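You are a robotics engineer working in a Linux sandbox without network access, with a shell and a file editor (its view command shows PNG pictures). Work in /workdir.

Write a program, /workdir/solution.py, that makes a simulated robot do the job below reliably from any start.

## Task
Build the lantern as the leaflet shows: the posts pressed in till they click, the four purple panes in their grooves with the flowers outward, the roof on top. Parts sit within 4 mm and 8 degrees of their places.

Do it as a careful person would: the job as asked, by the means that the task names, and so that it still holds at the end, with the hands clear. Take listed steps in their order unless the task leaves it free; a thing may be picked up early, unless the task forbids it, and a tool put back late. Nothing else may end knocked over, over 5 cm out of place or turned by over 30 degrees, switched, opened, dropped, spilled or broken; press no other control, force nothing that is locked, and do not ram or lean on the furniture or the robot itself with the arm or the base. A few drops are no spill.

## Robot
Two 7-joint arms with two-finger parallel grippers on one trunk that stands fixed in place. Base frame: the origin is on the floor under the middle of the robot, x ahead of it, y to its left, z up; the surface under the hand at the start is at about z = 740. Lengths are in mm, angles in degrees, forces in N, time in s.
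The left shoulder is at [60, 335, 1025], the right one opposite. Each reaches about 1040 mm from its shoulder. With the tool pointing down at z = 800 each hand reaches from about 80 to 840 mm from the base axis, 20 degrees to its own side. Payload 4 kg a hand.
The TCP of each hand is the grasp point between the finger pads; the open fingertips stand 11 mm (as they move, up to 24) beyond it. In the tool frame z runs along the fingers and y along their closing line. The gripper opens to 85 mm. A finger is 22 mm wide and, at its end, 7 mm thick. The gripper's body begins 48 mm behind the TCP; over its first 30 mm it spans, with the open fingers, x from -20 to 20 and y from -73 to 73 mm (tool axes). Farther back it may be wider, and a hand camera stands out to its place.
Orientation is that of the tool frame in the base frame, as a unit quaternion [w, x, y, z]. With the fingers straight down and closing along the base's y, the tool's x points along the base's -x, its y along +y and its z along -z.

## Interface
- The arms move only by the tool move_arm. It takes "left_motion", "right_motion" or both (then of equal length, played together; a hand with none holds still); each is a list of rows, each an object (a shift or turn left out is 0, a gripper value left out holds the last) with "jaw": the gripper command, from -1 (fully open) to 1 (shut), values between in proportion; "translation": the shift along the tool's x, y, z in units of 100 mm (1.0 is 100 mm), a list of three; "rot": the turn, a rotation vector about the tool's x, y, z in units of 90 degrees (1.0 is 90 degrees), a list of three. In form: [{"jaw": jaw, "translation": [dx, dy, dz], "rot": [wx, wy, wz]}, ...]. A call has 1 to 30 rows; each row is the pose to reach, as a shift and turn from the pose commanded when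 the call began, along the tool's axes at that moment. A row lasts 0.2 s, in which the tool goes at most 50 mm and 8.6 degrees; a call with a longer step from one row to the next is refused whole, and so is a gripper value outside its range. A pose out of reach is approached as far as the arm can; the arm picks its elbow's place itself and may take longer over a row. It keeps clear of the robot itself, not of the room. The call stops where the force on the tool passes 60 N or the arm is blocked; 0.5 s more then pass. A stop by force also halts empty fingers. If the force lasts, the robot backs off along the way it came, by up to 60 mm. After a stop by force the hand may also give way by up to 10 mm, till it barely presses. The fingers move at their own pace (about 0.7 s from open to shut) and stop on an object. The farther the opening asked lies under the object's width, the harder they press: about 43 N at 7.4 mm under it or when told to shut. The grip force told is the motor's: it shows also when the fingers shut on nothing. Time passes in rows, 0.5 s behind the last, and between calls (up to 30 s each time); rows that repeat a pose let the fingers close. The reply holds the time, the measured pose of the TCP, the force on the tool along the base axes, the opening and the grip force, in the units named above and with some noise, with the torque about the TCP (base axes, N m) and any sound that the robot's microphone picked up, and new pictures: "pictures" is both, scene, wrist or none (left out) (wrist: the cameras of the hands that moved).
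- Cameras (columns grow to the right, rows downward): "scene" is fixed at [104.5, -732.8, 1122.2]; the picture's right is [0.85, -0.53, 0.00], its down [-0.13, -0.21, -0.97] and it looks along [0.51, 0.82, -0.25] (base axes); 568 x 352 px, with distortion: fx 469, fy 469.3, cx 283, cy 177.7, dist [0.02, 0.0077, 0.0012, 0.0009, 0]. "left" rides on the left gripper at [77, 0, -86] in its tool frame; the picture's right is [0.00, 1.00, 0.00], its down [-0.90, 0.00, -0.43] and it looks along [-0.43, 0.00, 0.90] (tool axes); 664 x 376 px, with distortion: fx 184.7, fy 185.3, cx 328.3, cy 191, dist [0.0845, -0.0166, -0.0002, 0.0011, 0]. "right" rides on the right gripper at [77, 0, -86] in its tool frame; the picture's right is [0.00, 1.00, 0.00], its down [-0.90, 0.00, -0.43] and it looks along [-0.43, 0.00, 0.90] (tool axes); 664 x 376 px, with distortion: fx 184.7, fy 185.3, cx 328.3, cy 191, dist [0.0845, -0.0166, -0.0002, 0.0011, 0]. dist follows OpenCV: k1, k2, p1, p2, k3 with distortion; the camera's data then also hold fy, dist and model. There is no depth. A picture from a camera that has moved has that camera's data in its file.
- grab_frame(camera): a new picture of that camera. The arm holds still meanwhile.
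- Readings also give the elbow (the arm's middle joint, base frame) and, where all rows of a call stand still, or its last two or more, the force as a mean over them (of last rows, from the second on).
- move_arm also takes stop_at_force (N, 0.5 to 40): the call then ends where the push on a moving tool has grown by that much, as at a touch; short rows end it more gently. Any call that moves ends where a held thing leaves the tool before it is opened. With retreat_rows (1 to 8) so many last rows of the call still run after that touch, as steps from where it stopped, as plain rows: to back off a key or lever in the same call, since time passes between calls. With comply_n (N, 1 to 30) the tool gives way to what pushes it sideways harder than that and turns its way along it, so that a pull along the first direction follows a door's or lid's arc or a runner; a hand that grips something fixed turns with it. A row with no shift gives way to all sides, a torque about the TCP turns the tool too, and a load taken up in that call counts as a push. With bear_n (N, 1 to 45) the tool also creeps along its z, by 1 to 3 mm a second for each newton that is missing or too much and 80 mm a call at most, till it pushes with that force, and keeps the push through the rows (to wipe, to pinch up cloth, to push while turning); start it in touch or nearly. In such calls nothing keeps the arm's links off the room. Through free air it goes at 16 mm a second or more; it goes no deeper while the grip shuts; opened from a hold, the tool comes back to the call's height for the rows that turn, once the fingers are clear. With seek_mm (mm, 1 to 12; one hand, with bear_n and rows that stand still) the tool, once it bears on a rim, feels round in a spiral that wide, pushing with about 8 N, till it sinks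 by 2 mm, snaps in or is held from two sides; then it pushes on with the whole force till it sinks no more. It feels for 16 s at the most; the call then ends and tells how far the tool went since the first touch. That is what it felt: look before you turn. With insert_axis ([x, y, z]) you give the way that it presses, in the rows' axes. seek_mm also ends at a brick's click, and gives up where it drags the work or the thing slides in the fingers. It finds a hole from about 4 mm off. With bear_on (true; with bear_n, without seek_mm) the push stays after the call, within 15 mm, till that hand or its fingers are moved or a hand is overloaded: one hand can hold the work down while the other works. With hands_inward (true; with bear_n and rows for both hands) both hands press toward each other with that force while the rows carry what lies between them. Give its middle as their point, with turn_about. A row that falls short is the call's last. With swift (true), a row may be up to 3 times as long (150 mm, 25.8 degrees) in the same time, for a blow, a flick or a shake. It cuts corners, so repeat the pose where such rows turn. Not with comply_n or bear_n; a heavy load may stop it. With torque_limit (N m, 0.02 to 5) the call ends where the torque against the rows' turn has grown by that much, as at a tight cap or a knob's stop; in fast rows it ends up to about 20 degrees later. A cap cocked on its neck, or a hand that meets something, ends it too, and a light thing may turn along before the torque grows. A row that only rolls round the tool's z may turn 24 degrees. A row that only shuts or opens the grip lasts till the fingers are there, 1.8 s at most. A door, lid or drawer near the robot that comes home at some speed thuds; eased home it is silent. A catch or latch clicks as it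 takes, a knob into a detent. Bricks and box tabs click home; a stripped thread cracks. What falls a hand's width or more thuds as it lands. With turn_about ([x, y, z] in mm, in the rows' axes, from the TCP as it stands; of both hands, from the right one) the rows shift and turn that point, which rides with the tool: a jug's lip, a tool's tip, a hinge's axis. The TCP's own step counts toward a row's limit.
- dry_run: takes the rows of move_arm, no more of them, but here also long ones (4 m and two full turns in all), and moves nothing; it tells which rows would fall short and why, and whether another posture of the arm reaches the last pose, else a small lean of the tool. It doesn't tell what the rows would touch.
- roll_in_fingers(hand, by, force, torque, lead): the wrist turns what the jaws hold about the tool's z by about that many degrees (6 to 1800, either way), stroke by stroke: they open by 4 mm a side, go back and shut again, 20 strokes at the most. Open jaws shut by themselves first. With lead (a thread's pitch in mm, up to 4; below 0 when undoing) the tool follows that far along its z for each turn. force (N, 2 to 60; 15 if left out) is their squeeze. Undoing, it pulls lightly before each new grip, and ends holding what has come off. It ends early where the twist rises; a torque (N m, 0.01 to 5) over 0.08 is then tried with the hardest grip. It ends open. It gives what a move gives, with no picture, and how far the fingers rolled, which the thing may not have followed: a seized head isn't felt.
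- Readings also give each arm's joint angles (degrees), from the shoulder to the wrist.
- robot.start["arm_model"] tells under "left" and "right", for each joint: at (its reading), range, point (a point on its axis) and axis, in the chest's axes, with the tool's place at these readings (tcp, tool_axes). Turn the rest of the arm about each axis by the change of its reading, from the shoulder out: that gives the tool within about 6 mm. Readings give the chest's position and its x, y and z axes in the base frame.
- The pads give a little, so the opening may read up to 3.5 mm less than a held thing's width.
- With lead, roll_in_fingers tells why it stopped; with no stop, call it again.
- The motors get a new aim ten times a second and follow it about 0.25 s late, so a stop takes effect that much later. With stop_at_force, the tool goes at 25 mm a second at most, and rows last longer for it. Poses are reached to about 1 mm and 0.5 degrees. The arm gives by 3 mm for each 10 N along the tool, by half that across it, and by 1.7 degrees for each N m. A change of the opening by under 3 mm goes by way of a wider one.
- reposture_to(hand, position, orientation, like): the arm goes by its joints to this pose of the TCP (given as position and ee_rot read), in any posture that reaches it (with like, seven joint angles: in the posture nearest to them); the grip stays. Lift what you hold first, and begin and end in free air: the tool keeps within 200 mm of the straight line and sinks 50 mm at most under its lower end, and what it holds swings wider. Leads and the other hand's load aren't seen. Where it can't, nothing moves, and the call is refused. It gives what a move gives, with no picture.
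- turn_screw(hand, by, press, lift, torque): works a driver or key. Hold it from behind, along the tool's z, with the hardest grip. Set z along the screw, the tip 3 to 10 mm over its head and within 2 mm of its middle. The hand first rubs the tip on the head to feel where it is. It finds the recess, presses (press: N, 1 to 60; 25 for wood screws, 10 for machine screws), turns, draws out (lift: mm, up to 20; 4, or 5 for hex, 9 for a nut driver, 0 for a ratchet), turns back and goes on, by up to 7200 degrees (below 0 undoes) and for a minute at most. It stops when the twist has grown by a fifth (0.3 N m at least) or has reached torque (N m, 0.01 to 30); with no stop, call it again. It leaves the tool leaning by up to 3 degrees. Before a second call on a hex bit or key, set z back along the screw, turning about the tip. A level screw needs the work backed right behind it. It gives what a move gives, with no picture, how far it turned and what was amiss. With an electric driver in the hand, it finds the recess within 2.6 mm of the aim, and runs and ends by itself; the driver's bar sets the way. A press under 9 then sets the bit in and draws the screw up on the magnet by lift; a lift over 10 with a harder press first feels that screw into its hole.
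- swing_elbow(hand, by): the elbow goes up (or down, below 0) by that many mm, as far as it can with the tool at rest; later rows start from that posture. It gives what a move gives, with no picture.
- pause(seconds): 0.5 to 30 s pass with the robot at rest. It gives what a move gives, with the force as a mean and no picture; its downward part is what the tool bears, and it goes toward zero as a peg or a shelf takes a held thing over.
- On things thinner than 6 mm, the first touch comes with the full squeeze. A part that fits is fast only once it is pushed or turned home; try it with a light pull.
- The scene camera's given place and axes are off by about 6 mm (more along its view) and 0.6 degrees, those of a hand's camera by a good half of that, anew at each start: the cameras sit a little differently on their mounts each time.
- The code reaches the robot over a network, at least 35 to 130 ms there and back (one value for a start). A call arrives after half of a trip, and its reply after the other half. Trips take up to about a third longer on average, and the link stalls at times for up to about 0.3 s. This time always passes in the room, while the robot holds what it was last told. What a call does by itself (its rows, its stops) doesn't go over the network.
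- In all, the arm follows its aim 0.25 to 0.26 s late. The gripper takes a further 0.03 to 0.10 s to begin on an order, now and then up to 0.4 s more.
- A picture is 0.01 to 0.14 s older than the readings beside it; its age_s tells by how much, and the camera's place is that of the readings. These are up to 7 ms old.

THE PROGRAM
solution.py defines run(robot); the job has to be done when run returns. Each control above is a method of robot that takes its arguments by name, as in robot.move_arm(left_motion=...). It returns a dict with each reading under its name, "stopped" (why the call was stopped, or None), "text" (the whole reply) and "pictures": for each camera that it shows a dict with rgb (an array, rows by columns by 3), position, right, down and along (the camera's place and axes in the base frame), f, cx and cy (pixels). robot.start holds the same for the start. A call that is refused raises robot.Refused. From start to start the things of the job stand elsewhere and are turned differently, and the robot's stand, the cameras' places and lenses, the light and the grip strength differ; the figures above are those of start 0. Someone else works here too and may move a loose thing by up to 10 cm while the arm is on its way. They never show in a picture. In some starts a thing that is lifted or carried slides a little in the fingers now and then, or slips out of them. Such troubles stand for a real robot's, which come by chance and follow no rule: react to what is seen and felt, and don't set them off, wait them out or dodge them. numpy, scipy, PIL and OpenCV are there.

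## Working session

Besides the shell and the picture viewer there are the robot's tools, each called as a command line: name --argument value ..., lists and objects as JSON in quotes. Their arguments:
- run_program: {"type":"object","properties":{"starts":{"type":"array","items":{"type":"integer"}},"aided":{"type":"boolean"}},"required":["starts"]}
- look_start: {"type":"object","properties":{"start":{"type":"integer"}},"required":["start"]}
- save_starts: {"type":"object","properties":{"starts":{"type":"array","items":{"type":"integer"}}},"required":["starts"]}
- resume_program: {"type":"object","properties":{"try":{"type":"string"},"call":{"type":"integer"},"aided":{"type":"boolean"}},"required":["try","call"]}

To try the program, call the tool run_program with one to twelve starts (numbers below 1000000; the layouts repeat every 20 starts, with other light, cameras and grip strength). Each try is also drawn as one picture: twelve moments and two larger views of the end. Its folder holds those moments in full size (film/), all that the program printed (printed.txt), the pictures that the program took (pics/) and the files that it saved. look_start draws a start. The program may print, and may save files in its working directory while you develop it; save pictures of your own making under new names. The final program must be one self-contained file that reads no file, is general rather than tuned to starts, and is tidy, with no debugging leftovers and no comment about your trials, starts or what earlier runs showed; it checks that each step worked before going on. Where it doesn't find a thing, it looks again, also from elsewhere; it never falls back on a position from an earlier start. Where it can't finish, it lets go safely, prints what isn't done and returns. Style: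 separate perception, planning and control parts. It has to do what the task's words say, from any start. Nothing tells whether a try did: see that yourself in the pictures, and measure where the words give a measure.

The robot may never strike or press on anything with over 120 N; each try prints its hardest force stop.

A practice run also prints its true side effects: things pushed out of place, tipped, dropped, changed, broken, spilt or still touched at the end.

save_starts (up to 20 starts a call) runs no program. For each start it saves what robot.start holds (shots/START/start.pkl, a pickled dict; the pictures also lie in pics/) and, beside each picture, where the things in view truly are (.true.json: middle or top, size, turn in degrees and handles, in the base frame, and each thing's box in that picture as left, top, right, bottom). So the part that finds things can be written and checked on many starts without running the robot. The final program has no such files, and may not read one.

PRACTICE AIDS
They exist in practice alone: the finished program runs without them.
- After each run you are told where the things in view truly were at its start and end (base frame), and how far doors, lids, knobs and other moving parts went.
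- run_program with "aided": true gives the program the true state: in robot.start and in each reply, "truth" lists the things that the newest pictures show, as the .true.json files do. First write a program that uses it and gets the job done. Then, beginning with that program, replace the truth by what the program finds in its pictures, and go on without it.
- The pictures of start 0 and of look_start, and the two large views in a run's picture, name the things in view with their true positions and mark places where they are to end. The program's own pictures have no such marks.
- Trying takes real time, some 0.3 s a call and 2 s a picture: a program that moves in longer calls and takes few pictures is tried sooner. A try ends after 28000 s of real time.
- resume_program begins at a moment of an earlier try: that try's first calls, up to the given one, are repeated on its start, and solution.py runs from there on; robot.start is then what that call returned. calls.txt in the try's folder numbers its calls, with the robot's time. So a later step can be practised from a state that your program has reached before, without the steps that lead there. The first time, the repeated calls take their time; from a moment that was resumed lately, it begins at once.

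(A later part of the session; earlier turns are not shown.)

View /workdir/v/a.png

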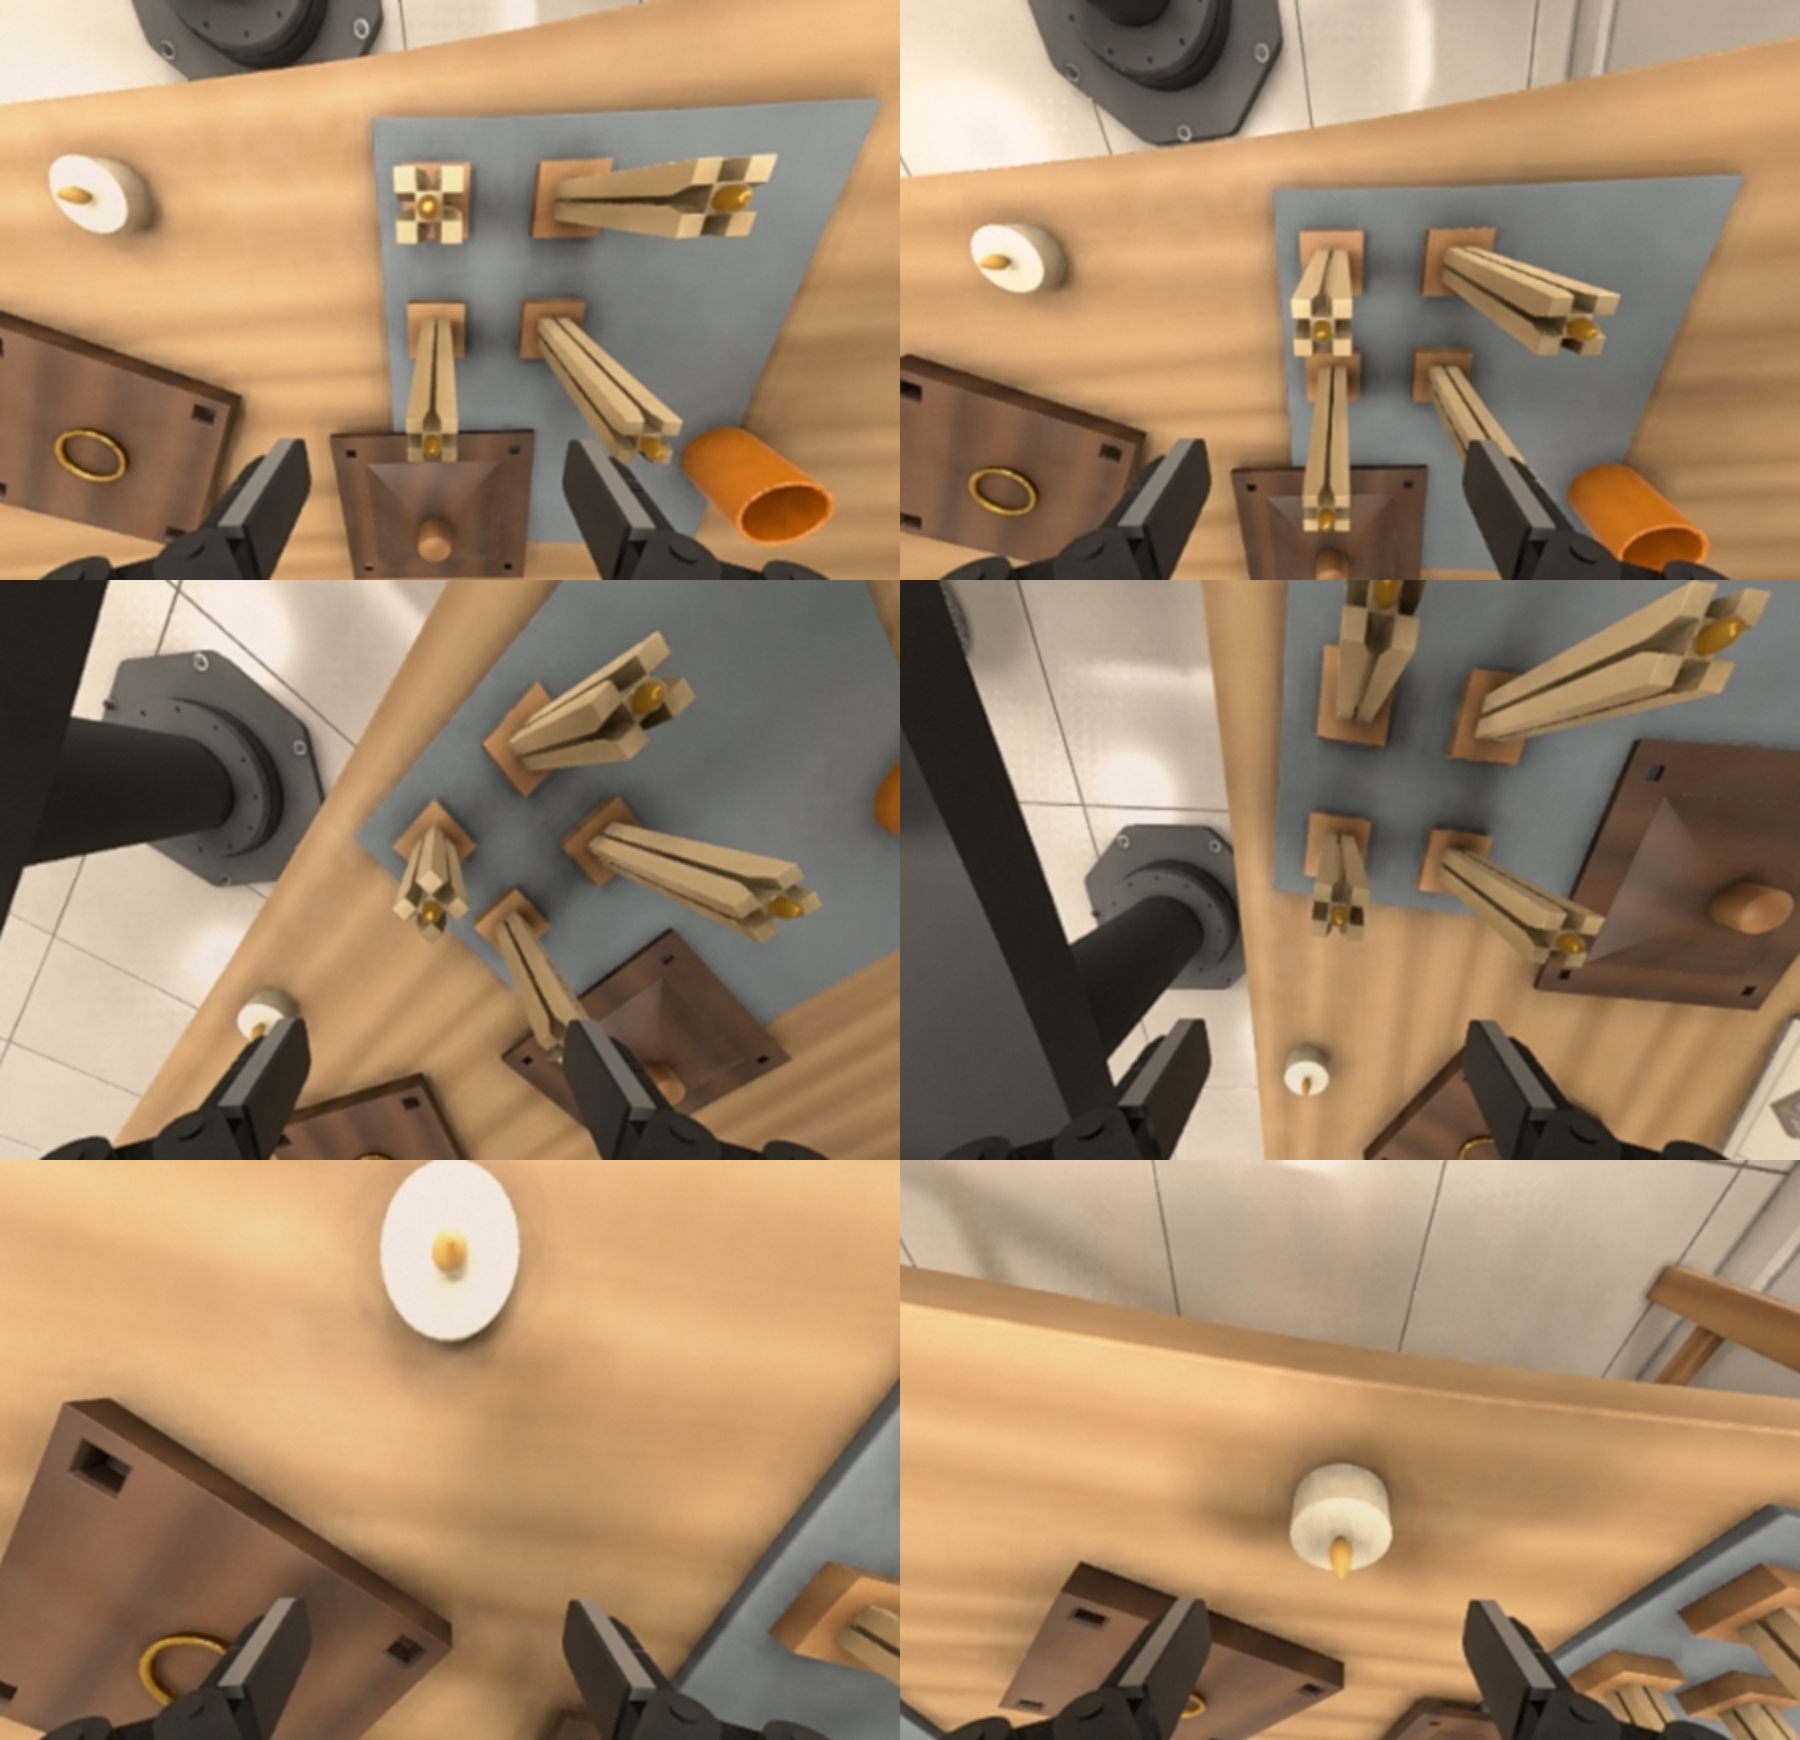

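View /workdir/v/b.png

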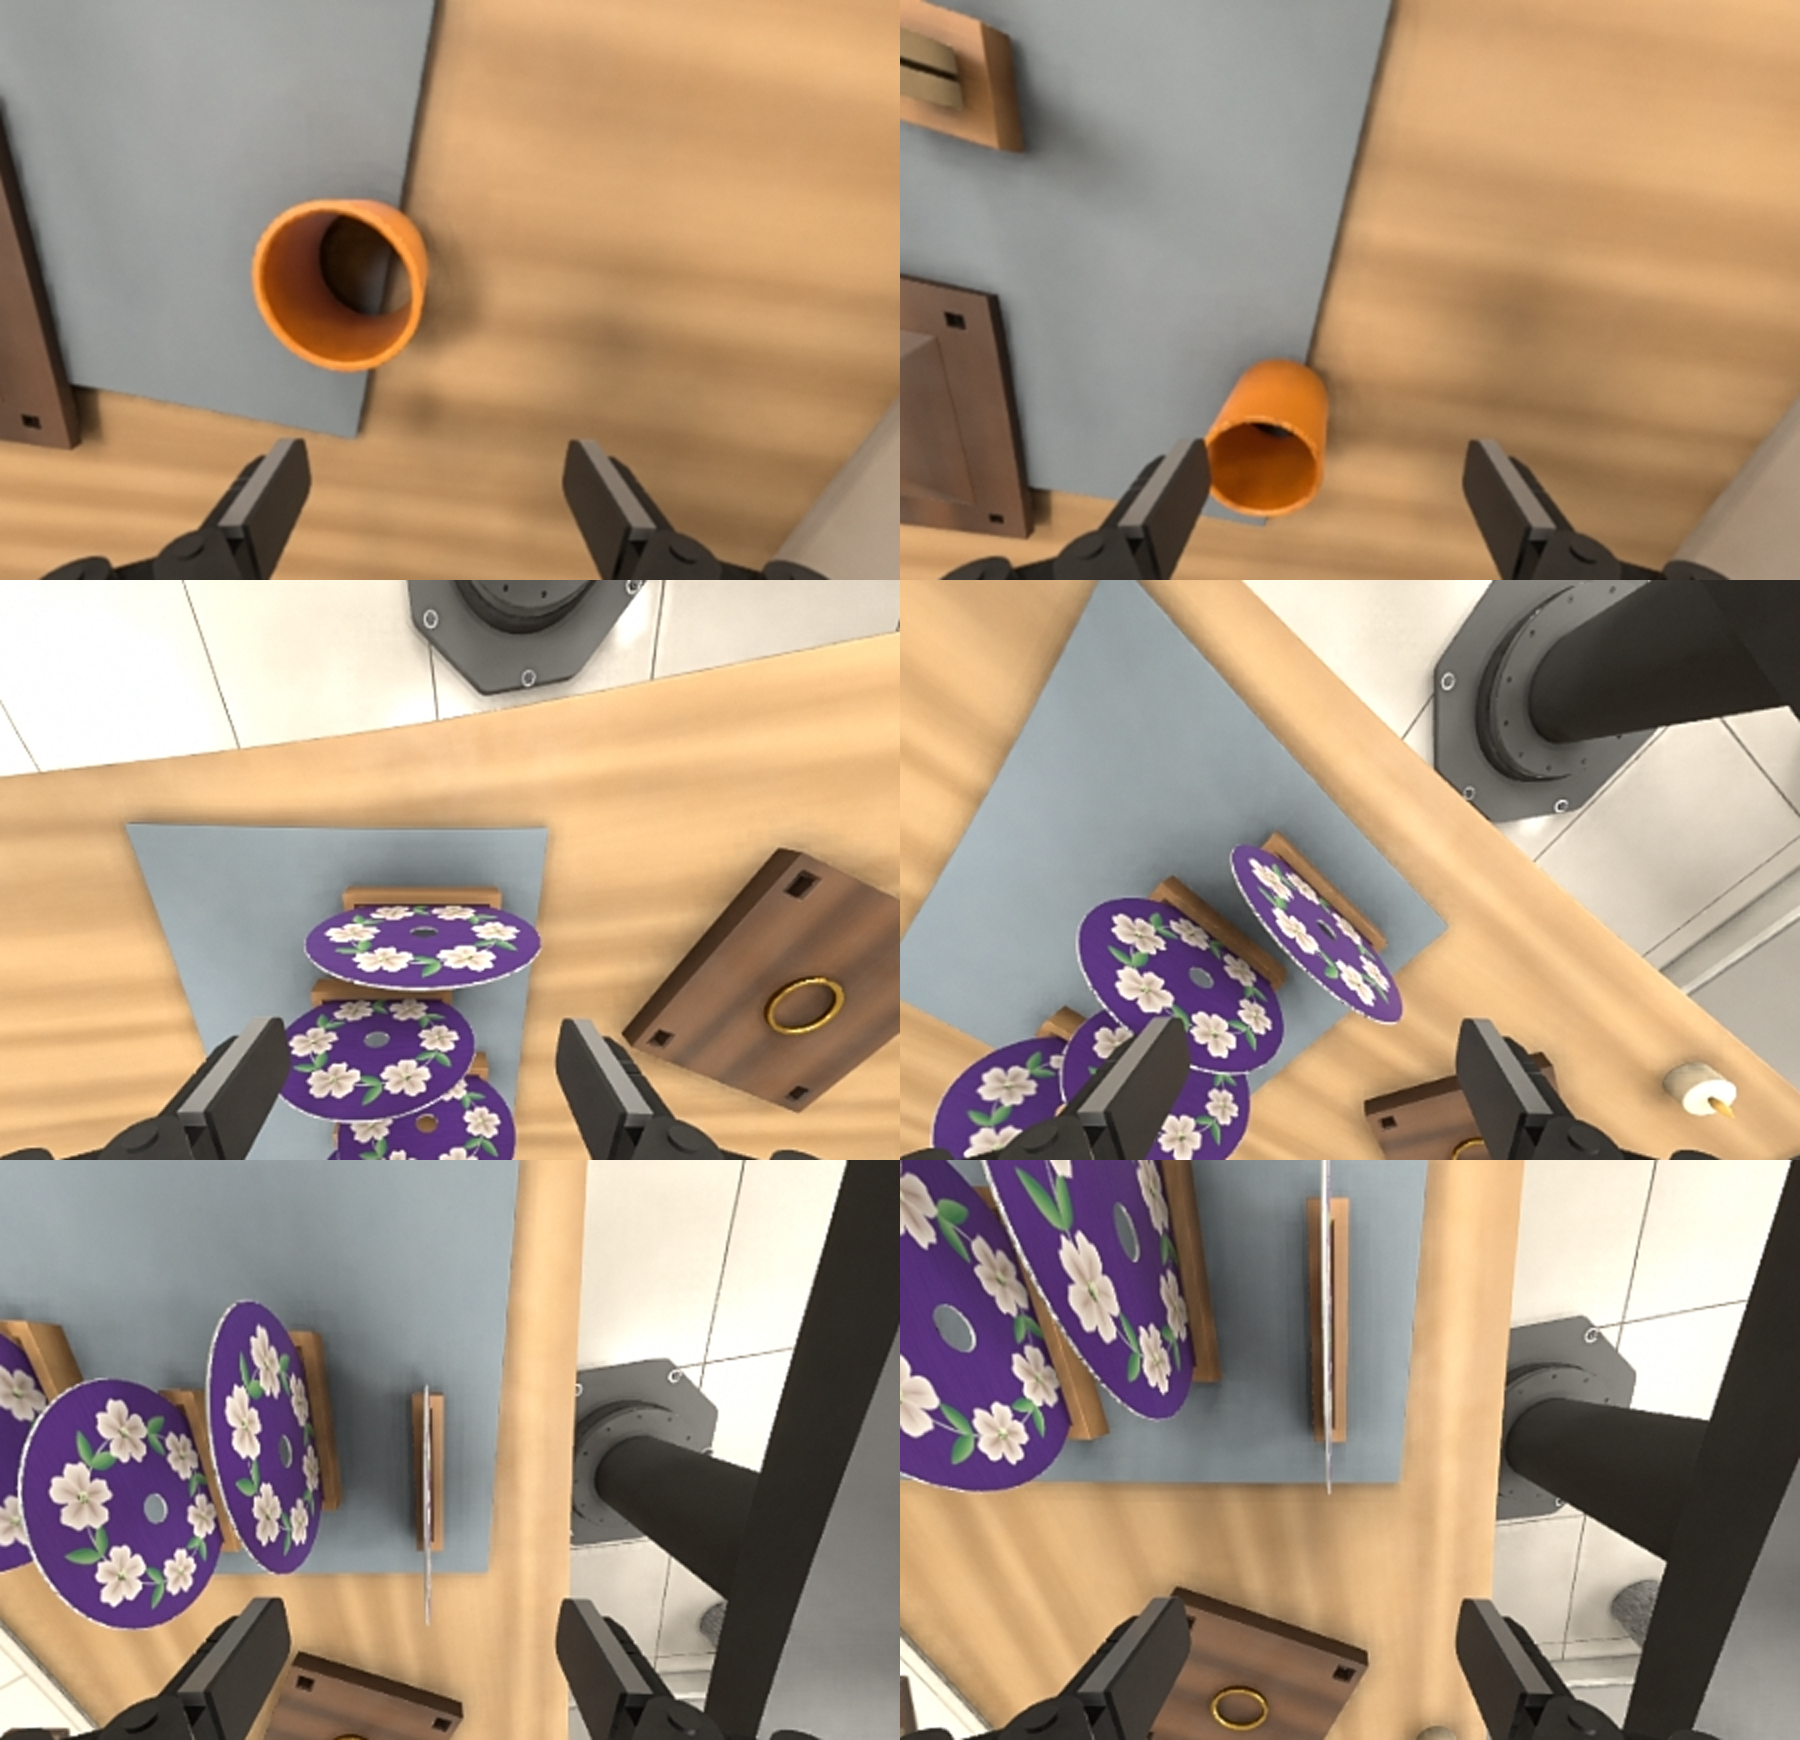

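```bash
cd /workdir; cat > dev/lib1.py <<'E'
import numpy as np, cv2, pickle
from scipy.spatial.transform import Rotation as Rot
np.set_printoptions(precision=2,suppress=True,linewidth=200)
def q2R(q): return Rot.from_quat([q[1],q[2],q[3],q[0]]).as_matrix()
def Rz(d): return Rot.from_euler('z',d,degrees=True).as_matrix()
def Ry(d): return Rot.from_euler('y',d,degrees=True).as_matrix()
def Rx(d): return Rot.from_euler('x',d,degrees=True).as_matrix()
DOWN=np.diag([-1.,1,-1])
CAM=np.array([77.,0,-86])
LOG=[]
class Arm:
    def __init__(s,robot,side):
        s.r=robot;s.side=side;s.yaw=0;s.take(robot.start)
    def take(s,o):
        s.last=o
        s.p=np.array(o[s.side+'_position'],float);s.R=q2R(o[s.side+'_ee_rot'])
        M=s.R@DOWN
        y=np.degrees(np.arctan2(M[1,0]-M[0,1],M[0,0]+M[1,1]))
        s.yaw+= (y-s.yaw+180)%360-180
        s.lean=Rot.from_matrix(M@Rz(-s.yaw)).as_rotvec(degrees=True)
        return o
    def go(s,p,yaw=None,lean=(0,0,0),jaw=None,step=45,turn=8,hold=1,**kw):
        p=np.array(p,float);yaw=s.yaw if yaw is None else yaw; lean=np.array(lean,float)
        while True:
            n=max(1,int(np.ceil(max(np.linalg.norm(p-s.p)/step,np.hypot(yaw-s.yaw,np.linalg.norm(lean-s.lean))/turn))))
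            m=min(n,20)
            rows=[]
            for k in range(1,m+1):
                f=k/n
                pp=s.p+(p-s.p)*f;RR=Rot.from_rotvec(s.lean+(lean-s.lean)*f,degrees=True).as_matrix()@Rz(s.yaw+(yaw-s.yaw)*f)@DOWN
                row={'translation':(s.R.T@(pp-s.p)/100).tolist(),'rot':(Rot.from_matrix(s.R.T@RR).as_rotvec()/(np.pi/2)).tolist()}
                if jaw is not None: row['jaw']=jaw
                rows.append(row)
            rows+=[rows[-1]]*hold
            o=s.take(s.r.move_arm(**{s.side+'_motion':rows},**kw))
            if o['stopped']: print('STOP',o['stopped']); return o
            if m==n: return o
    def rel(s,d,n=1,hold=1,jaw=None,**kw):
        rows=[{'translation':(s.R.T@np.array(d,float)*k/n/100).tolist()} for k in range(1,n+1)]
        if jaw is not None:
            for r in rows: r['jaw']=jaw
        return s.take(s.r.move_arm(**{s.side+'_motion':rows+[rows[-1]]*hold},**kw))
    def cam_at(s,c,yaw,d,ax=-.3,tilt=0,**kw):
        R=Rz(yaw)@Ry(tilt)@DOWN
        n=R@np.array([ax,0,1]);n/=np.linalg.norm(n)
        return s.go(np.array(c)-n*d-R@CAM,yaw,Rz(yaw)@[0,tilt,0],**kw)
    def snap(s,tag):
        o=s.take(s.r.move_arm(**{s.side+'_motion':[{}]},pictures='wrist'))
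        LOG.append((tag,s.side,o))
        return o
    def show(s,tag=''):
        o=s.last;k=s.side
        print(tag,'t',o['time'],'pos',o[k+'_position'],'yaw %.2f'%s.yaw,s.lean[:2],'F',o[k+'_force'],'T',o[k+'_torque'],'w',o[k+'_width'],o[k+'_gripper_force'],'J',[int(j) for j in o[k+'_joint angles']],'stop',o['stopped'],o.get('sound',''))
def truth(o,name): return [t for t in o['truth'] if t['name']==name]
E
cat dev/lib1.py > solution.py; cat >> solution.py <<'E'
def run(robot):
    L=Arm(robot,'left');R=Arm(robot,'right')
    c=np.array(truth(robot.start,'lantern base')[0]['centre']);c[2]=758
    R.go([400,-330,1050])
    L.go([c[0],c[1],1000],45);L.show()
    for k in range(3):
        L.go([c[0],c[1],1000],45);L.show('again')
    for d in [(.3,0,0),(.3,0,0),(-.3,0,0),(-.3,0,0),(0,.5,0),(0,.5,0),(0,-.5,0),(0,-.5,0),(0,0,-1),(0,0,-1),(0,0,1)]:
        L.rel(d);L.show(d)
    p=L.p.copy()
    for k in range(3):
        L.rel((0,0,-40),n=4);L.show('down')
    for A,sg in((L,1),(R,-1)):
        for yaw,tilt,d in [(0,0,250),(0,0,170),(45,0,150),(90,0,170),(90,-20,200),(135,0,200),(180,0,160),(225,0,170),(225,15,230),(270,0,170)]:
            A.cam_at(c,yaw*sg,d,tilt=tilt);A.show();A.snap('base');A.show()
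        A.go([c[0],c[1],1000],180*sg)
        A.go([400,330*sg,1050],90*sg);A.show()
    pickle.dump(LOG,open('log.pkl','wb'))
E
```

```text
(no output)
```

run_program --starts '[0,5]' --aided true

```text
start 0: the program ran to its end; ended at 91 s after 63 calls; force stops 0; side effects: none; picture: runs/005_start0/film.png
truly, at the start (base frame, mm): lantern base middle [542.0, 14.0, 751.0], turned -49.0 degrees; battery candle middle [382.0, 110.0, 760.0], turned -68.0 degrees; amber shade middle [611.0, 491.0, 778.0], turned 146.0 degrees; purple pane middle [434.0, -230.0, 812.0], turned -98.0 degrees; purple pane middle [500.0, -269.0, 812.0], turned -98.0 degrees; purple pane middle [573.0, -249.0, 812.0], turned -98.0 degrees; purple pane middle [638.0, -288.0, 812.0], turned -98.0 degrees; lantern roof middle [643.0, 267.0, 771.0], turned -5.0 degrees; grooved post middle [414.0, 372.0, 821.0], turned -97.0 degrees; grooved post middle [405.0, 297.0, 821.0], turned -97.0 degrees; grooved post middle [489.0, 363.0, 821.0], turned -97.0 degrees; grooved post middle [480.0, 288.0, 821.0], turned -97.0 degrees; pane board middle [542.0, -297.0, 754.0], turned -98.0 degrees; post board middle [536.0, 377.0, 750.0], turned -97.0 degrees; lantern leaflet middle [870.0, -34.0, 873.0], turned -85.0 degrees
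truly, at the end (base frame, mm): lantern base middle [542.0, 14.0, 751.0], turned -49.0 degrees; battery candle middle [382.0, 110.0, 760.0], turned -68.0 degrees; amber shade middle [611.0, 491.0, 778.0], turned 146.0 degrees; purple pane middle [434.0, -230.0, 812.0], turned -98.0 degrees; purple pane middle [500.0, -269.0, 812.0], turned -98.0 degrees; purple pane middle [573.0, -249.0, 812.0], turned -98.0 degrees; purple pane middle [638.0, -288.0, 812.0], turned -98.0 degrees; lantern roof middle [643.0, 267.0, 771.0], turned -5.0 degrees; grooved post middle [414.0, 372.0, 821.0], turned -97.0 degrees; grooved post middle [405.0, 297.0, 821.0], turned -97.0 degrees; grooved post middle [489.0, 363.0, 821.0], turned -97.0 degrees; grooved post middle [480.0, 288.0, 821.0], turned -97.0 degrees; pane board middle [542.0, -297.0, 754.0], turned -98.0 degrees; post board middle [536.0, 377.0, 750.0], turned -97.0 degrees
, -38, 68, 35, 65, 81] stop None 
 t 65.2 pos [568.2, -10.4, 816.1] yaw -45.03 [ 0.11 -0.04] F [0.5, -0.1, 0.3] T [0.01, -0.01, 0.02] w 85.3 0.0 J [14, 57, -38, 68, 35, 65, 81] stop None 
 t 67.2 pos [541.6, -15.4, 835.6] yaw -90.00 [0.16 0.  ] F [-0.4, 1.3, -0.1] T [0.0, 0.04, -0.03] w 85.3 0.1 J [18, 50, -28, 74, 24, 61, 39] stop None 
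 t 68.0 pos [542.4, -15.3, 835.0] yaw -89.92 [0.16 0.  ] F [-0.2, -0.8, -0.3] T [-0.03, 0.01, -0.03] w 85.3 0.0 J [18, 50, -28, 73, 24, 61, 40] stop None 
 t 69.5 pos [541.6, 32.7, 862.6] yaw -90.16 [-20.12   0.11] F [-0.7, -0.8, -0.5] T [-0.01, -0.01, 0.0] w 85.3 0.0 J [38, 62, -19, 42, 30, 93, 37] stop None 
 t 70.3 pos [541.6, 32.5, 862.5] yaw -90.16 [-20.12   0.11] F [-1.6, -0.5, -0.3] T [0.0, 0.0, 0.02] w 85.3 0.1 J [38, 62, -19, 42, 30, 93, 37] stop None 
 t 72.6 pos [527.7, -0.4, 865.0] yaw -134.97 [-0.21 -0.09] F [-0.1, -0.3, -0.1] T [0.02, -0.02, 0.01] w 85.3 0.0 J [24, 46, -20, 73, 16, 63, -1] stop None 
 t 73.4 pos [527.7, -0.4, 865.0] yaw -134.82 [-0.21 -0.09] F [-0.4, -0.4, 0.8] T [0.03, 0.04, -0.01] w 85.3 0.1 J [24, 46, -20, 73, 16, 63, -1] stop None 
 t 75.5 pos [510.5, 14.8, 824.8] yaw -180.00 [0.   0.11] F [0.0, -0.4, -0.7] T [0.01, 0.01, 0.0] w 85.3 0.1 J [33, 47, -7, 76, 6, 56, -42] stop None 
 t 76.4 pos [510.6, 14.8, 825.1] yaw -179.89 [-0.    0.11] F [-1.1, 0.4, -0.3] T [-0.04, 0.02, 0.0] w 85.3 0.0 J [33, 47, -7, 76, 6, 56, -42] stop None 
 t 78.4 pos [524.3, 34.8, 834.0] yaw -225.13 [0.26 0.02] F [-0.3, -0.2, 0.2] T [-0.01, -0.02, -0.01] w 85.3 0.1 J [39, 48, 3, 71, -3, 59, -80] stop None 
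 t 79.3 pos [524.0, 34.8, 833.9] yaw -225.03 [0.26 0.02] F [1.0, 0.5, -0.1] T [-0.03, -0.01, 0.01] w 85.3 0.0 J [39, 48, 3, 71, -3, 59, -80] stop None 
 t 80.7 pos [507.6, 45.9, 886.5] yaw -225.17 [-10.32 -10.76] F [-0.2, 0.2, -0.2] T [0.06, 0.01, 0.01] w 85.3 0.2 J [54, 45, 12, 70, 6, 64, -93] stop None 
 t 81.5 pos [507.5, 45.8, 886.2] yaw -225.21 [-10.4  -10.61] F [0.7, 0.0, 0.1] T [0.01, 0.0, -0.01] w 85.3 0.1 J [54, 45, 12, 70, 6, 64, -93] stop None 
 t 83.5 pos [541.4, 42.8, 835.2] yaw -269.84 [-0.24  0.08] F [0.5, 0.0, 0.2] T [-0.04, -0.01, 0.0] w 85.3 0.0 J [45, 51, 15, 65, -13, 64, -119] stop None 
 t 84.4 pos [541.2, 42.7, 834.8] yaw -269.84 [-0.41  0.08] F [-0.7, 0.3, 0.0] T [0.0, 0.0, -0.01] w 85.3 0.0 J [45, 51, 15, 65, -13, 64, -119] stop None 
 t 90.9 pos [402.9, -328.5, 1047.0] yaw -90.00 [ 0.08 -0.08] F [-0.6, -0.1, -0.3] T [-0.03, 0.02, 0.02] w 85.3 0.1 J [-40, 9, -46, 99, 6, 74, 82] stop None

start 5: the program did not end by itself; ended at 27691 s after 31648 calls; force stops 0; side effects: none; picture: runs/005_start5/film.png
truly, at the start (base frame, mm): lantern base middle [518.0, -72.0, 751.0], turned 25.0 degrees; battery candle middle [681.0, 411.0, 768.0], turned -70.0 degrees; amber shade middle [448.0, 367.0, 778.0], turned 136.0 degrees; purple pane middle [486.0, -325.0, 812.0], turned -85.0 degrees; purple pane middle [558.0, -348.0, 812.0], turned -85.0 degrees; purple pane middle [625.0, -312.0, 812.0], turned -85.0 degrees; purple pane middle [698.0, -336.0, 812.0], turned -85.0 degrees; lantern roof middle [665.0, 290.0, 771.0], turned -90.0 degrees; grooved post middle [470.0, 290.0, 821.0], turned -90.0 degrees; grooved post middle [470.0, 215.0, 821.0], turned -90.0 degrees; grooved post middle [545.0, 290.0, 821.0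], turned -90.0 degrees; grooved post middle [545.0, 215.0, 821.0], turned -90.0 degrees; pane board middle [606.0, -367.0, 754.0], turned -85.0 degrees; post board middle [590.0, 310.0, 750.0], turned -90.0 degrees; lantern leaflet middle [921.0, 13.0, 873.0], turned -95.0 degrees
truly, at the end (base frame, mm): lantern base middle [518.0, -72.0, 751.0], turned 25.0 degrees; battery candle middle [681.0, 411.0, 768.0], turned -70.0 degrees; amber shade middle [448.0, 367.0, 778.0], turned 136.0 degrees; purple pane middle [486.0, -325.0, 812.0], turned -85.0 degrees; purple pane middle [558.0, -348.0, 812.0], turned -85.0 degrees; purple pane middle [625.0, -312.0, 812.0], turned -85.0 degrees; purple pane middle [698.0, -336.0, 812.0], turned -85.0 degrees; lantern roof middle [665.0, 290.0, 771.0], turned -90.0 degrees; grooved post middle [470.0, 290.0, 821.0], turned -90.0 degrees; grooved post middle [470.0, 215.0, 821.0], turned -90.0 degrees; grooved post middle [545.0, 290.0, 821.0], turned -90.0 degrees; grooved post middle [545.0, 215.0, 821.0], turned -90.0 degrees; pane board middle [606.0, -367.0, 754.0], turned -85.0 degrees; post board middle [590.0, 310.0, 750.0], turned -90.0 degrees; lantern leaflet middle [921.0, 13.0, 873.0], turned -95.0 degrees
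 
 t 48.7 pos [485.9, -104.2, 884.4] yaw 224.96 [ 10.63 -10.65] F [0.1, -1.7, -0.7] T [0.02, -0.03, 0.02] w 85.2 0.1 J [68, 52, 35, 62, -13, 71, -85] stop None 
 t 50.8 pos [518.0, -100.0, 835.0] yaw 270.16 [0.08 0.24] F [-1.0, 0.6, 0.4] T [-0.01, -0.01, 0.03] w 85.2 0.1 J [58, 57, 36, 60, -31, 71, -115] stop None 
 t 51.7 pos [517.4, -100.6, 835.2] yaw 270.00 [0.08 0.08] F [0.1, -1.0, 0.5] T [-0.01, -0.01, -0.03] w 85.2 0.2 J [58, 57, 36, 60, -31, 71, -115] stop None 
 t 58.3 pos [399.9, 330.9, 1049.8] yaw 89.92 [0. 0.] F [0.0, -0.4, -0.7] T [0.03, 0.01, -0.01] w 85.2 0.1 J [-3, 5, -3, 100, 0, 74, 90] stop None 
 t 60.8 pos [522.0, -72.1, 910.7] yaw 0.11 [ 0.   -0.11] F [0.1, 0.3, 0.3] T [-0.01, 0.04, -0.01] w 85.3 0.0 J [62, 49, 65, 82, -45, 77, -174] stop None 
 t 61.7 pos [522.0, -72.5, 911.4] yaw 0.00 [ 0.   -0.11] F [0.4, 0.6, -0.2] T [0.0, -0.02, 0.0] w 85.3 0.1 J [62, 49, 65, 82, -45, 77, -174] stop None 
 t 63.0 pos [545.3, -71.2, 834.7] yaw 0.00 [-0.23  0.34] F [-0.3, 0.0, 0.9] T [-0.02, 0.04, -0.02] w 85.3 0.1 J [58, 56, 60, 82, -50, 70, -172] stop None 
 t 63.8 pos [545.3, -71.1, 835.1] yaw 0.11 [-0.23  0.23] F [-0.3, -0.1, 0.4] T [-0.01, -0.04, -0.01] w 85.3 0.1 J [58, 56, 60, 82, -50, 70, -172] stop None 
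 t 65.7 pos [542.9, -80.7, 825.7] yaw -18.53 [-0.19  0.26] F [0.0, 0.5, -0.3] T [0.01, 0.0, -0.01] w 85.3 0.2 J [62, 85, 105, 84, -86, 106, -175] stop None 
 t 66.5 pos [542.9, -80.5, 826.1] yaw -18.53 [-0.19  0.26] F [0.2, 0.2, -0.3] T [0.0, 0.0, -0.01] w 85.3 0.0 J [62, 85, 105, 84, -86, 106, -175] stop None 
 t 67.4 pos [542.8, -80.6, 826.0] yaw -18.53 [-0.19  0.26] F [0.2, 0.2, -0.7] T [0.0, -0.01, -0.02] w 85.3 0.0 J [62, 85, 105, 84, -86, 106, -175] stop None 
 t 68.3 pos [542.8, -80.6, 826.0] yaw -18.53 [-0.19  0.26] F [0.1, 0.4, 0.0] T [0.01, -0.01, -0.01] w 85.3 0.1 J [62, 85, 105, 84, -86, 106, -175] stop None 
 t 69.2 pos [542.8, -80.5, 826.0] yaw -18.53 [-0.19  0.26] F [-0.4, 0.7, -0.2] T [0.01, 0.02, 0.01] w 85.3 0.0 J [62, 85, 105, 84, -86, 106, -175] stop None 
 t 70.0 pos [542.8, -80.6, 826.0] yaw -18.53 [-0.19  0.26] F [-0.6, -0.5, -0.2] T [0.01, -0.01, 0.0] w 85.3 0.1 J [62, 85, 105, 84, -86, 106, -175] stop None 
 t 70.9 pos [542.8, -80.6, 826.0] yaw -18.53 [-0.19  0.26] F [-0.6, -0.4, -0.4] T [0.0, 0.02, -0.02] w 85.3 0.0 J [62, 85, 105, 84, -86, 106, -175] stop None 
 t 71.8 pos [542.8, -80.5, 826.0] yaw -18.53 [-0.19  0.26] F [0.2, -0.8, 0.0] T [0.03, 0.01, 0.0] w 85.3 0.0 J [62, 85, 105, 84, -86, 106, -175] stop None
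```

```bash
cd /workdir; ls runs; cut -c1-190 runs/005_start0/printed.txt | head -42
```

```text
002_start1
003_start0
004_start0
005_start0
005_start5
 t 3.7 pos [540.7, 14.1, 1000.1] yaw 45.03 [-0.04  0.11] F [-0.2, -0.3, -0.2] T [0.01, 0.01, -0.01] w 85.2 0.2 J [21, 41, -26, 58, 17, 83, 91] stop None 
again t 4.7 pos [542.1, 14.8, 1000.1] yaw 44.92 [-0.15  0.06] F [0.1, 0.2, 0.7] T [0.02, 0.03, 0.02] w 85.2 0.0 J [21, 41, -26, 58, 17, 83, 91] stop None 
again t 5.7 pos [542.8, 13.2, 1000.3] yaw 44.92 [ 0.19 -0.17] F [-0.6, 0.1, 0.3] T [0.01, -0.02, -0.04] w 85.2 0.1 J [21, 41, -26, 57, 17, 84, 91] stop None 
again t 6.8 pos [542.0, 14.4, 1000.2] yaw 44.92 [-0.11 -0.04] F [0.2, 0.0, -0.1] T [-0.03, 0.02, -0.01] w 85.2 0.0 J [21, 41, -26, 58, 17, 83, 91] stop None 
(0.3, 0, 0) t 7.8 pos [542.7, 13.9, 998.7] yaw 44.92 [-0.15  0.06] F [-0.1, -0.2, -0.5] T [-0.02, 0.0, -0.04] w 85.2 0.0 J [21, 41, -26, 58, 17, 83, 91] stop None 
(0.3, 0, 0) t 8.8 pos [542.6, 13.8, 998.7] yaw 44.92 [-0.15  0.06] F [0.1, 0.5, 0.2] T [-0.02, -0.01, 0.05] w 85.2 0.0 J [21, 41, -26, 58, 17, 83, 91] stop None 
(-0.3, 0, 0) t 9.9 pos [542.6, 13.8, 998.7] yaw 44.92 [-0.15  0.06] F [-0.2, 0.4, -1.6] T [0.02, -0.03, 0.0] w 85.2 0.1 J [21, 41, -26, 58, 17, 83, 91] stop None 
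(-0.3, 0, 0) t 10.9 pos [541.7, 14.3, 999.0] yaw 44.92 [-0.15  0.06] F [-0.4, -0.4, 1.3] T [0.0, 0.0, -0.01] w 85.2 0.0 J [21, 41, -26, 58, 17, 83, 91] stop None 
(0, 0.5, 0) t 11.9 pos [542.3, 15.4, 999.0] yaw 44.92 [-0.15  0.06] F [1.4, 0.0, 0.0] T [0.03, 0.0, -0.02] w 85.2 0.1 J [21, 41, -26, 58, 17, 83, 91] stop None 
(0, 0.5, 0) t 13.0 pos [542.3, 15.3, 999.0] yaw 44.92 [-0.15  0.06] F [0.4, -0.6, 0.3] T [0.04, 0.0, 0.01] w 85.2 0.0 J [21, 41, -26, 58, 17, 83, 91] stop None 
(0, -0.5, 0) t 14.0 pos [542.3, 15.3, 999.0] yaw 44.92 [-0.15  0.06] F [0.8, 0.3, -0.7] T [-0.01, -0.06, 0.01] w 85.2 0.1 J [21, 41, -26, 58, 17, 83, 91] stop None 
(0, -0.5, 0) t 15.1 pos [542.3, 15.3, 999.0] yaw 44.92 [-0.15  0.06] F [-0.5, 0.7, 0.7] T [0.02, -0.02, 0.0] w 85.2 0.0 J [21, 41, -26, 58, 17, 83, 91] stop None 
(0, 0, -1) t 16.1 pos [542.4, 15.2, 998.0] yaw 44.92 [-0.15  0.06] F [-0.5, 0.4, -0.5] T [0.0, 0.0, -0.02] w 85.2 0.0 J [21, 41, -26, 58, 17, 83, 91] stop None 
(0, 0, -1) t 17.1 pos [541.7, 14.4, 996.8] yaw 44.92 [-0.15  0.06] F [0.0, 0.0, 0.1] T [0.01, 0.02, -0.01] w 85.2 0.0 J [21, 41, -26, 58, 17, 83, 91] stop None 
(0, 0, 1) t 18.2 pos [542.8, 13.6, 998.0] yaw 44.92 [-0.15  0.06] F [-0.3, -0.1, -0.2] T [-0.03, 0.0, -0.02] w 85.2 0.0 J [21, 41, -26, 58, 17, 83, 91] stop None 
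down t 19.8 pos [543.8, 14.2, 958.4] yaw 44.92 [-0.15  0.06] F [0.0, -0.7, -0.5] T [0.0, 0.01, 0.0] w 85.2 0.1 J [20, 43, -26, 63, 17, 77, 90] stop None 
down t 21.4 pos [541.9, 14.4, 917.4] yaw 44.92 [-0.04  0.11] F [0.4, 0.1, -0.9] T [0.01, 0.0, 0.02] w 85.2 0.0 J [20, 44, -25, 67, 18, 71, 89] stop None 
down t 23.1 pos [541.4, 14.7, 879.9] yaw 44.92 [-0.19  0.17] F [1.2, 1.1, -0.6] T [0.0, -0.01, 0.0] w 85.2 0.0 J [20, 46, -25, 71, 19, 66, 88] stop None 
 t 25.1 pos [547.9, 13.7, 910.5] yaw 0.34 [ 0.11 -0.11] F [0.4, 0.2, -0.4] T [0.02, 0.03, 0.03] w 85.2 0.0 J [16, 48, -35, 66, 27, 73, 129] stop None 
 t 25.9 pos [547.8, 13.5, 910.5] yaw 0.34 [ 0.23 -0.23] F [0.6, 0.0, 0.2] T [0.01, -0.04, 0.0] w 85.2 0.1 J [16, 48, -35, 66, 27, 73, 129] stop None 
 t 27.2 pos [568.6, 13.7, 833.6] yaw -0.11 [0.34 0.11] F [0.0, 0.1, -0.3] T [-0.04, 0.01, 0.0] w 85.2 0.0 J [16, 55, -33, 67, 30, 66, 129] stop None 
 t 28.0 pos [568.6, 13.7, 833.7] yaw -0.11 [ 0.34 -0.  ] F [-0.2, -0.5, 0.2] T [0.0, 0.01, 0.03] w 85.2 0.1 J [16, 55, -33, 67, 30, 66, 129] stop None 
 t 30.1 pos [568.2, 37.6, 814.6] yaw 45.03 [-0.55  0.14] F [0.0, 1.1, 0.6] T [-0.02, 0.04, -0.02] w 85.2 0.2 J [17, 52, -23, 72, 21, 59, 91] stop None 
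 t 30.9 pos [568.1, 37.5, 814.5] yaw 44.92 [-0.56  0.14] F [-0.9, 0.0, 0.0] T [-0.01, 0.04, -0.03] w 85.2 0.0 J [17, 52, -23, 72, 21, 59, 91] stop None 
 t 33.0 pos [542.0, 41.8, 836.3] yaw 89.84 [-0.16 -0.16] F [-0.3, 0.2, -0.7] T [0.02, 0.02, -0.01] w 85.2 0.1 J [23, 46, -13, 78, 11, 56, 51] stop None 
 t 33.8 pos [542.0, 41.8, 836.5] yaw 89.84 [-0.08 -0.24] F [0.2, -0.1, -0.1] T [0.0, 0.02, -0.01] w 85.2 0.0 J [23, 46, -13, 78, 11, 56, 51] stop None 
 t 35.3 pos [541.8, -2.9, 862.8] yaw 90.16 [20.12  0.27] F [-0.6, 0.2, -0.8] T [-0.02, 0.01, 0.01] w 85.2 0.1 J [40, 57, -5, 50, 18, 86, 42] stop None 
 t 36.1 pos [541.8, -2.8, 862.7] yaw 90.16 [20.12  0.27] F [0.2, -0.1, -0.3] T [0.03, -0.02, 0.02] w 85.2 0.0 J [40, 57, -5, 50, 18, 86, 42] stop None 
 t 38.4 pos [528.5, 28.0, 866.4] yaw 135.33 [ 0.08 -0.41] F [0.2, 0.5, -0.2] T [0.01, -0.01, 0.0] w 85.2 0.1 J [31, 42, -2, 77, 2, 59, 10] stop None 
 t 39.2 pos [528.4, 27.9, 865.9] yaw 135.23 [ 0.12 -0.3 ] F [-0.5, 0.8, 0.2] T [0.01, 0.01, -0.01] w 85.2 0.0 J [31, 42, -2, 77, 2, 59, 10] stop None 
 t 41.2 pos [510.9, 13.5, 824.3] yaw 179.89 [-0.11  0.34] F [-0.6, 0.2, -1.4] T [-0.03, 0.01, 0.04] w 85.2 0.1 J [39, 45, 8, 81, -7, 54, -28] stop None 
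 t 42.1 pos [510.9, 13.5, 824.6] yaw 179.77 [-0.11  0.34] F [0.4, -0.3, 0.8] T [-0.02, 0.0, -0.01] w 85.2 0.1 J [39, 45, 8, 81, -7, 54, -28] stop None 
 t 44.1 pos [521.7, -5.3, 834.6] yaw 225.18 [-0.04  0.11] F [0.9, -0.9, 0.0] T [-0.02, 0.0, 0.0] w 85.2 0.1 J [47, 47, 21, 76, -18, 59, -67] stop None 
 t 45.0 pos [521.3, -5.5, 834.8] yaw 225.03 [-0.11 -0.04] F [0.2, -0.7, -0.2] T [0.01, 0.01, 0.0] w 85.2 0.1 J [47, 47, 21, 76, -18, 59, -67] stop None 
 t 46.4 pos [510.3, -18.7, 884.1] yaw 225.11 [ 10.78 -10.96] F [0.6, -0.5, 0.0] T [0.01, 0.02, 0.01] w 85.2 0.1 J [62, 45, 31, 76, -7, 61, -81] stop None 
 t 47.2 pos [510.3, -18.7, 884.0] yaw 224.96 [ 10.76 -10.97] F [1.0, 0.8, -0.2] T [0.01, 0.05, -0.01] w 85.2 0.0 J [62, 45, 31, 76, -7, 61, -81] stop None 
 t 49.2 pos [541.6, -14.1, 835.0] yaw 270.00 [0.08 0.24] F [0.7, -0.6, -0.5] T [-0.05, 0.02, -0.01] w 85.2 0.1 J [50, 51, 31, 71, -27, 64, -107] stop None 
 t 50.1 pos [541.4, -14.3, 835.4] yaw 269.92 [0.   0.16] F [0.4, -0.9, -0.4] T [0.01, 0.02, 0.01] w 85.2 0.1 J [50, 51, 31, 71, -27, 64, -107] stop None 
 t 56.6 pos [400.8, 328.6, 1050.4] yaw 90.00 [0.16 0.32] F [0.6, 0.1, 0.4] T [0.03, 0.04, -0.01] w 85.2 0.0 J [4, 5, 5, 100, 0, 74, 90] stop None 
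 t 59.4 pos [544.4, 13.7, 908.9] yaw 0.00 [ 0.   -0.11] F [-1.0, 0.0, -0.1] T [-0.02, -0.03, 0.02] w 85.3 0.2 J [14, 53, -49, 63, 38, 78, 121] stop None 
 t 60.2 pos [544.4, 13.4, 909.2] yaw 0.00 [ 0.   -0.11] F [-0.2, -0.4, -0.4] T [-0.02, 0.0, 0.0] w 85.3 0.0 J [14, 53, -49, 63, 38, 78, 121] stop None 
 t 61.4 pos [568.9, 15.7, 836.5] yaw 0.00 [-0.11  0.34] F [-0.2, 0.0, 0.0] T [-0.03, 0.01, 0.04] w 85.3 0.0 J [15, 60, -46, 62, 41, 72, 122] stop None 
```

```bash
cd /workdir; rm -f runs/005_start5/calls.txt; du -sh runs; python3 - <<'E'
import pickle,numpy as np
for i in range(20):
    s=pickle.load(open(f'shots/{i}/start.pkl','rb'))
    print(i,[int(j) for j in s['left_joint angles']],[int(j) for j in s['right_joint angles']],s['left_ee_rot'],s['right_ee_rot'])
L=pickle.load(open('runs/005_start0/log.pkl','rb'))
from scipy.spatial.transform import Rotation as Rot
np.set_printoptions(precision=2,suppress=True,linewidth=200)
for tag,side,o in L:
    p=o['pictures'][side];q=o[side+'_ee_rot'];R=Rot.from_quat([*q[1:],q[0]]).as_matrix()
    C=np.c_[p['right'],p['down'],p['along']]
    M=Rot.from_matrix(R.T@C)
    if tag=='base': 
        a=np.radians(25.5);M0=np.c_[[0,1,0],[-np.cos(a),0,-np.sin(a)],[-np.sin(a),0,np.cos(a)]]
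        print(side,(C@M0.T).T@(p['position']-o[side+'_position']),(Rot.from_matrix(M0).inv()*M).as_rotvec(degrees=True),p['age_s'])
print(o['text'])
E
```

```text
77M	runs
0 [-1, 32, -39, 76, 20, 77, 142] [-27, 33, -63, 90, 30, 75, 139] [0.0, 0.0, 1.0, 0.0] [0.001, 0.0, 1.0, 0.0]
1 [11, 20, -26, 78, 8, 83, 142] [-18, 31, -55, 83, 26, 78, 142] [0.0, 0.0, 1.0, 0.0] [0.0, 0.0, 1.0, 0.0]
2 [13, 26, -33, 69, 14, 87, 134] [-25, 30, -56, 90, 25, 73, 144] [0.0, -0.001, 1.0, -0.001] [0.0, -0.001, 1.0, 0.0]
3 [-29, 27, -61, 86, 24, 79, 146] [0, 21, -41, 82, 14, 81, 139] [0.0, 0.0, 1.0, 0.0] [0.0, 0.0, 1.0, 0.0]
4 [13, 19, -22, 78, 7, 83, 144] [-47, 38, -88, 92, 38, 87, 136] [0.0, 0.0, 1.0, 0.0] [0.0, 0.0, 1.0, 0.0]
5 [12, 36, -32, 61, 18, 86, 139] [24, 29, 57, 78, -25, 85, -148] [0.0, -0.001, 1.0, 0.0] [0.001, -0.001, 1.0, 0.0]
6 [-1, 34, -43, 73, 22, 81, 139] [-24, 30, -64, 79, 27, 86, 142] [0.0, 0.0, 1.0, 0.0] [0.001, 0.0, 1.0, 0.0]
7 [-8, 18, -47, 83, 13, 84, 141] [-18, 30, -54, 80, 24, 81, 143] [0.0, 0.0, 1.0, 0.0] [0.0, 0.0, 1.0, 0.0]
8 [-17, 31, -53, 85, 25, 75, 142] [-19, 19, -57, 88, 16, 81, 141] [0.0, 0.0, 1.0, 0.0] [0.001, 0.0, 1.0, 0.001]
9 [-22, 22, -48, 80, 16, 84, 154] [-19, 29, -56, 79, 24, 83, 143] [0.0, 0.0, 1.0, 0.0] [0.0, 0.0, 1.0, 0.0]
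10 [0, 32, -37, 75, 19, 77, 142] [-28, 30, -65, 82, 27, 84, 143] [0.0, 0.0, 1.0, 0.0] [0.001, 0.0, 1.0, 0.0]
11 [-2, 32, -41, 74, 21, 80, 141] [-20, 30, -54, 85, 25, 77, 143] [0.0, -0.001, 1.0, 0.0] [0.0, 0.0, 1.0, 0.0]
12 [-5, 31, -41, 80, 21, 75, 142] [34, 29, 62, 84, -25, 81, -152] [0.0, 0.0, 1.0, 0.0] [0.001, -0.001, 1.0, 0.0]
13 [-5, 30, -40, 77, 19, 79, 145] [30, 30, 58, 84, -26, 79, -150] [0.0, 0.0, 1.0, 0.0] [0.001, -0.001, 1.0, 0.0]
14 [47, 20, 3, 87, -1, 72, 136] [36, 29, 63, 86, -26, 80, -150] [0.0, -0.001, 1.0, 0.0] [0.001, -0.001, 1.0, 0.0]
15 [-10, 26, -36, 87, 16, 71, 151] [-18, 15, -50, 89, 12, 80, 147] [0.0, 0.0, 1.0, 0.0] [0.001, 0.0, 1.0, 0.001]
16 [-13, 25, -34, 78, 14, 80, 158] [-22, 18, -58, 87, 15, 83, 142] [0.0, 0.0, 1.0, -0.001] [0.001, 0.0, 1.0, 0.001]
17 [20, 23, -20, 74, 8, 83, 140] [8, 38, 50, 74, -29, 80, -139] [0.0, 0.0, 1.0, 0.0] [0.0, 0.0, 1.0, 0.0]
18 [-11, 25, -39, 82, 16, 77, 151] [-36, 35, -78, 85, 34, 86, 138] [0.0, -0.001, 1.0, 0.0] [0.001, 0.0, 1.0, 0.0]
19 [-15, 24, -43, 81, 16, 80, 151] [-39, 30, -77, 82, 29, 90, 144] [0.0, -0.001, 1.0, 0.0] [0.001, 0.0, 1.0, 0.0]
left [ 77.01  -0.38 -86.46] [ 0.11 -0.08 -0.12] 0.028
left [ 77.05  -0.56 -86.26] [ 0.03 -0.08 -0.03] 0.054
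left [ 77.19  -0.25 -86.23] [ 0.01  0.03 -0.05] 0.037
left [ 77.08   0.27 -86.24] [ 0.04  0.08 -0.01] 0.031
left [ 77.2    0.3  -86.53] [ 0.06  0.01 -0.05] 0.048
left [ 76.79   0.53 -86.01] [0.02 0.03 0.04] 0.042
left [ 76.87   0.52 -85.99] [ 0.05  0.06 -0.06] 0.036
left [ 76.58   0.3  -86.22] [-0.05 -0.05  0.02] 0.053
left [ 76.75   0.42 -86.67] [-0.    0.02 -0.09] 0.029
left [ 76.72   0.12 -86.28] [ 0.01 -0.04 -0.07] 0.023
right [ 77.     0.02 -86.29] [0.05 0.01 0.01] 0.043
right [ 76.85   0.01 -86.48] [ 0.01 -0.    0.02] 0.026
right [ 76.74  -0.12 -86.09] [ 0.11 -0.   -0.09] 0.053
right [ 76.78   0.04 -86.33] [-0.11  0.   -0.04] 0.037
right [ 76.83   0.31 -86.27] [0.02 0.05 0.06] 0.04
right [ 76.6    0.01 -86.27] [-0.04  0.01 -0.01] 0.024
right [ 76.83   0.27 -86.45] [0.   0.02 0.04] 0.035
right [ 76.59   0.31 -86.35] [ 0.01  0.04 -0.05] 0.029
right [ 76.83   0.16 -86.54] [ 0.06  0.01 -0.08] 0.038
right [ 77.04   0.21 -86.43] [ 0.02  0.03 -0.03] 0.045
time: 84.4
left_position: [400.8, 328.7, 1050.0]
left_ee_rot: [-0.001, -0.707, 0.707, 0.004]
left_force: [-0.5, 1.7, 0.2]
left_mean force: [-0.11, -0.06, -0.11]
left_torque: [0.02, 0.03, -0.02]
left_width: 85.2
left_gripper_force: 0.0
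left_joint angles: [4.8, 5.3, 5.1, 100.2, -0.3, 74.8, 90.3]
left_elbow: [101.2, 331.5, 1442.7]
right_position: [541.2, 42.7, 834.8]
right_ee_rot: [0.003, 0.708, -0.706, 0.002]
right_force: [-0.7, 0.3, 0.0]
right_mean force: [0.03, 0.0, 0.3]
right_torque: [0.0, 0.0, -0.01]
right_width: 85.3
right_gripper_force: 0.0
right_joint angles: [45.0, 51.9, 15.5, 65.7, -13.2, 64.3, -119.3]
right_elbow: [299.7, -99.1, 1281.4]
right joints allow a turn about the tool's z of: [70.0, -330.0]
chest position: [0.1, 0.1, 1024.8]
chest axes: [[1.0, 0.0, 0.0], [0.0, 1.0, 0.0], [0.0, 0.0, 1.0]]
```

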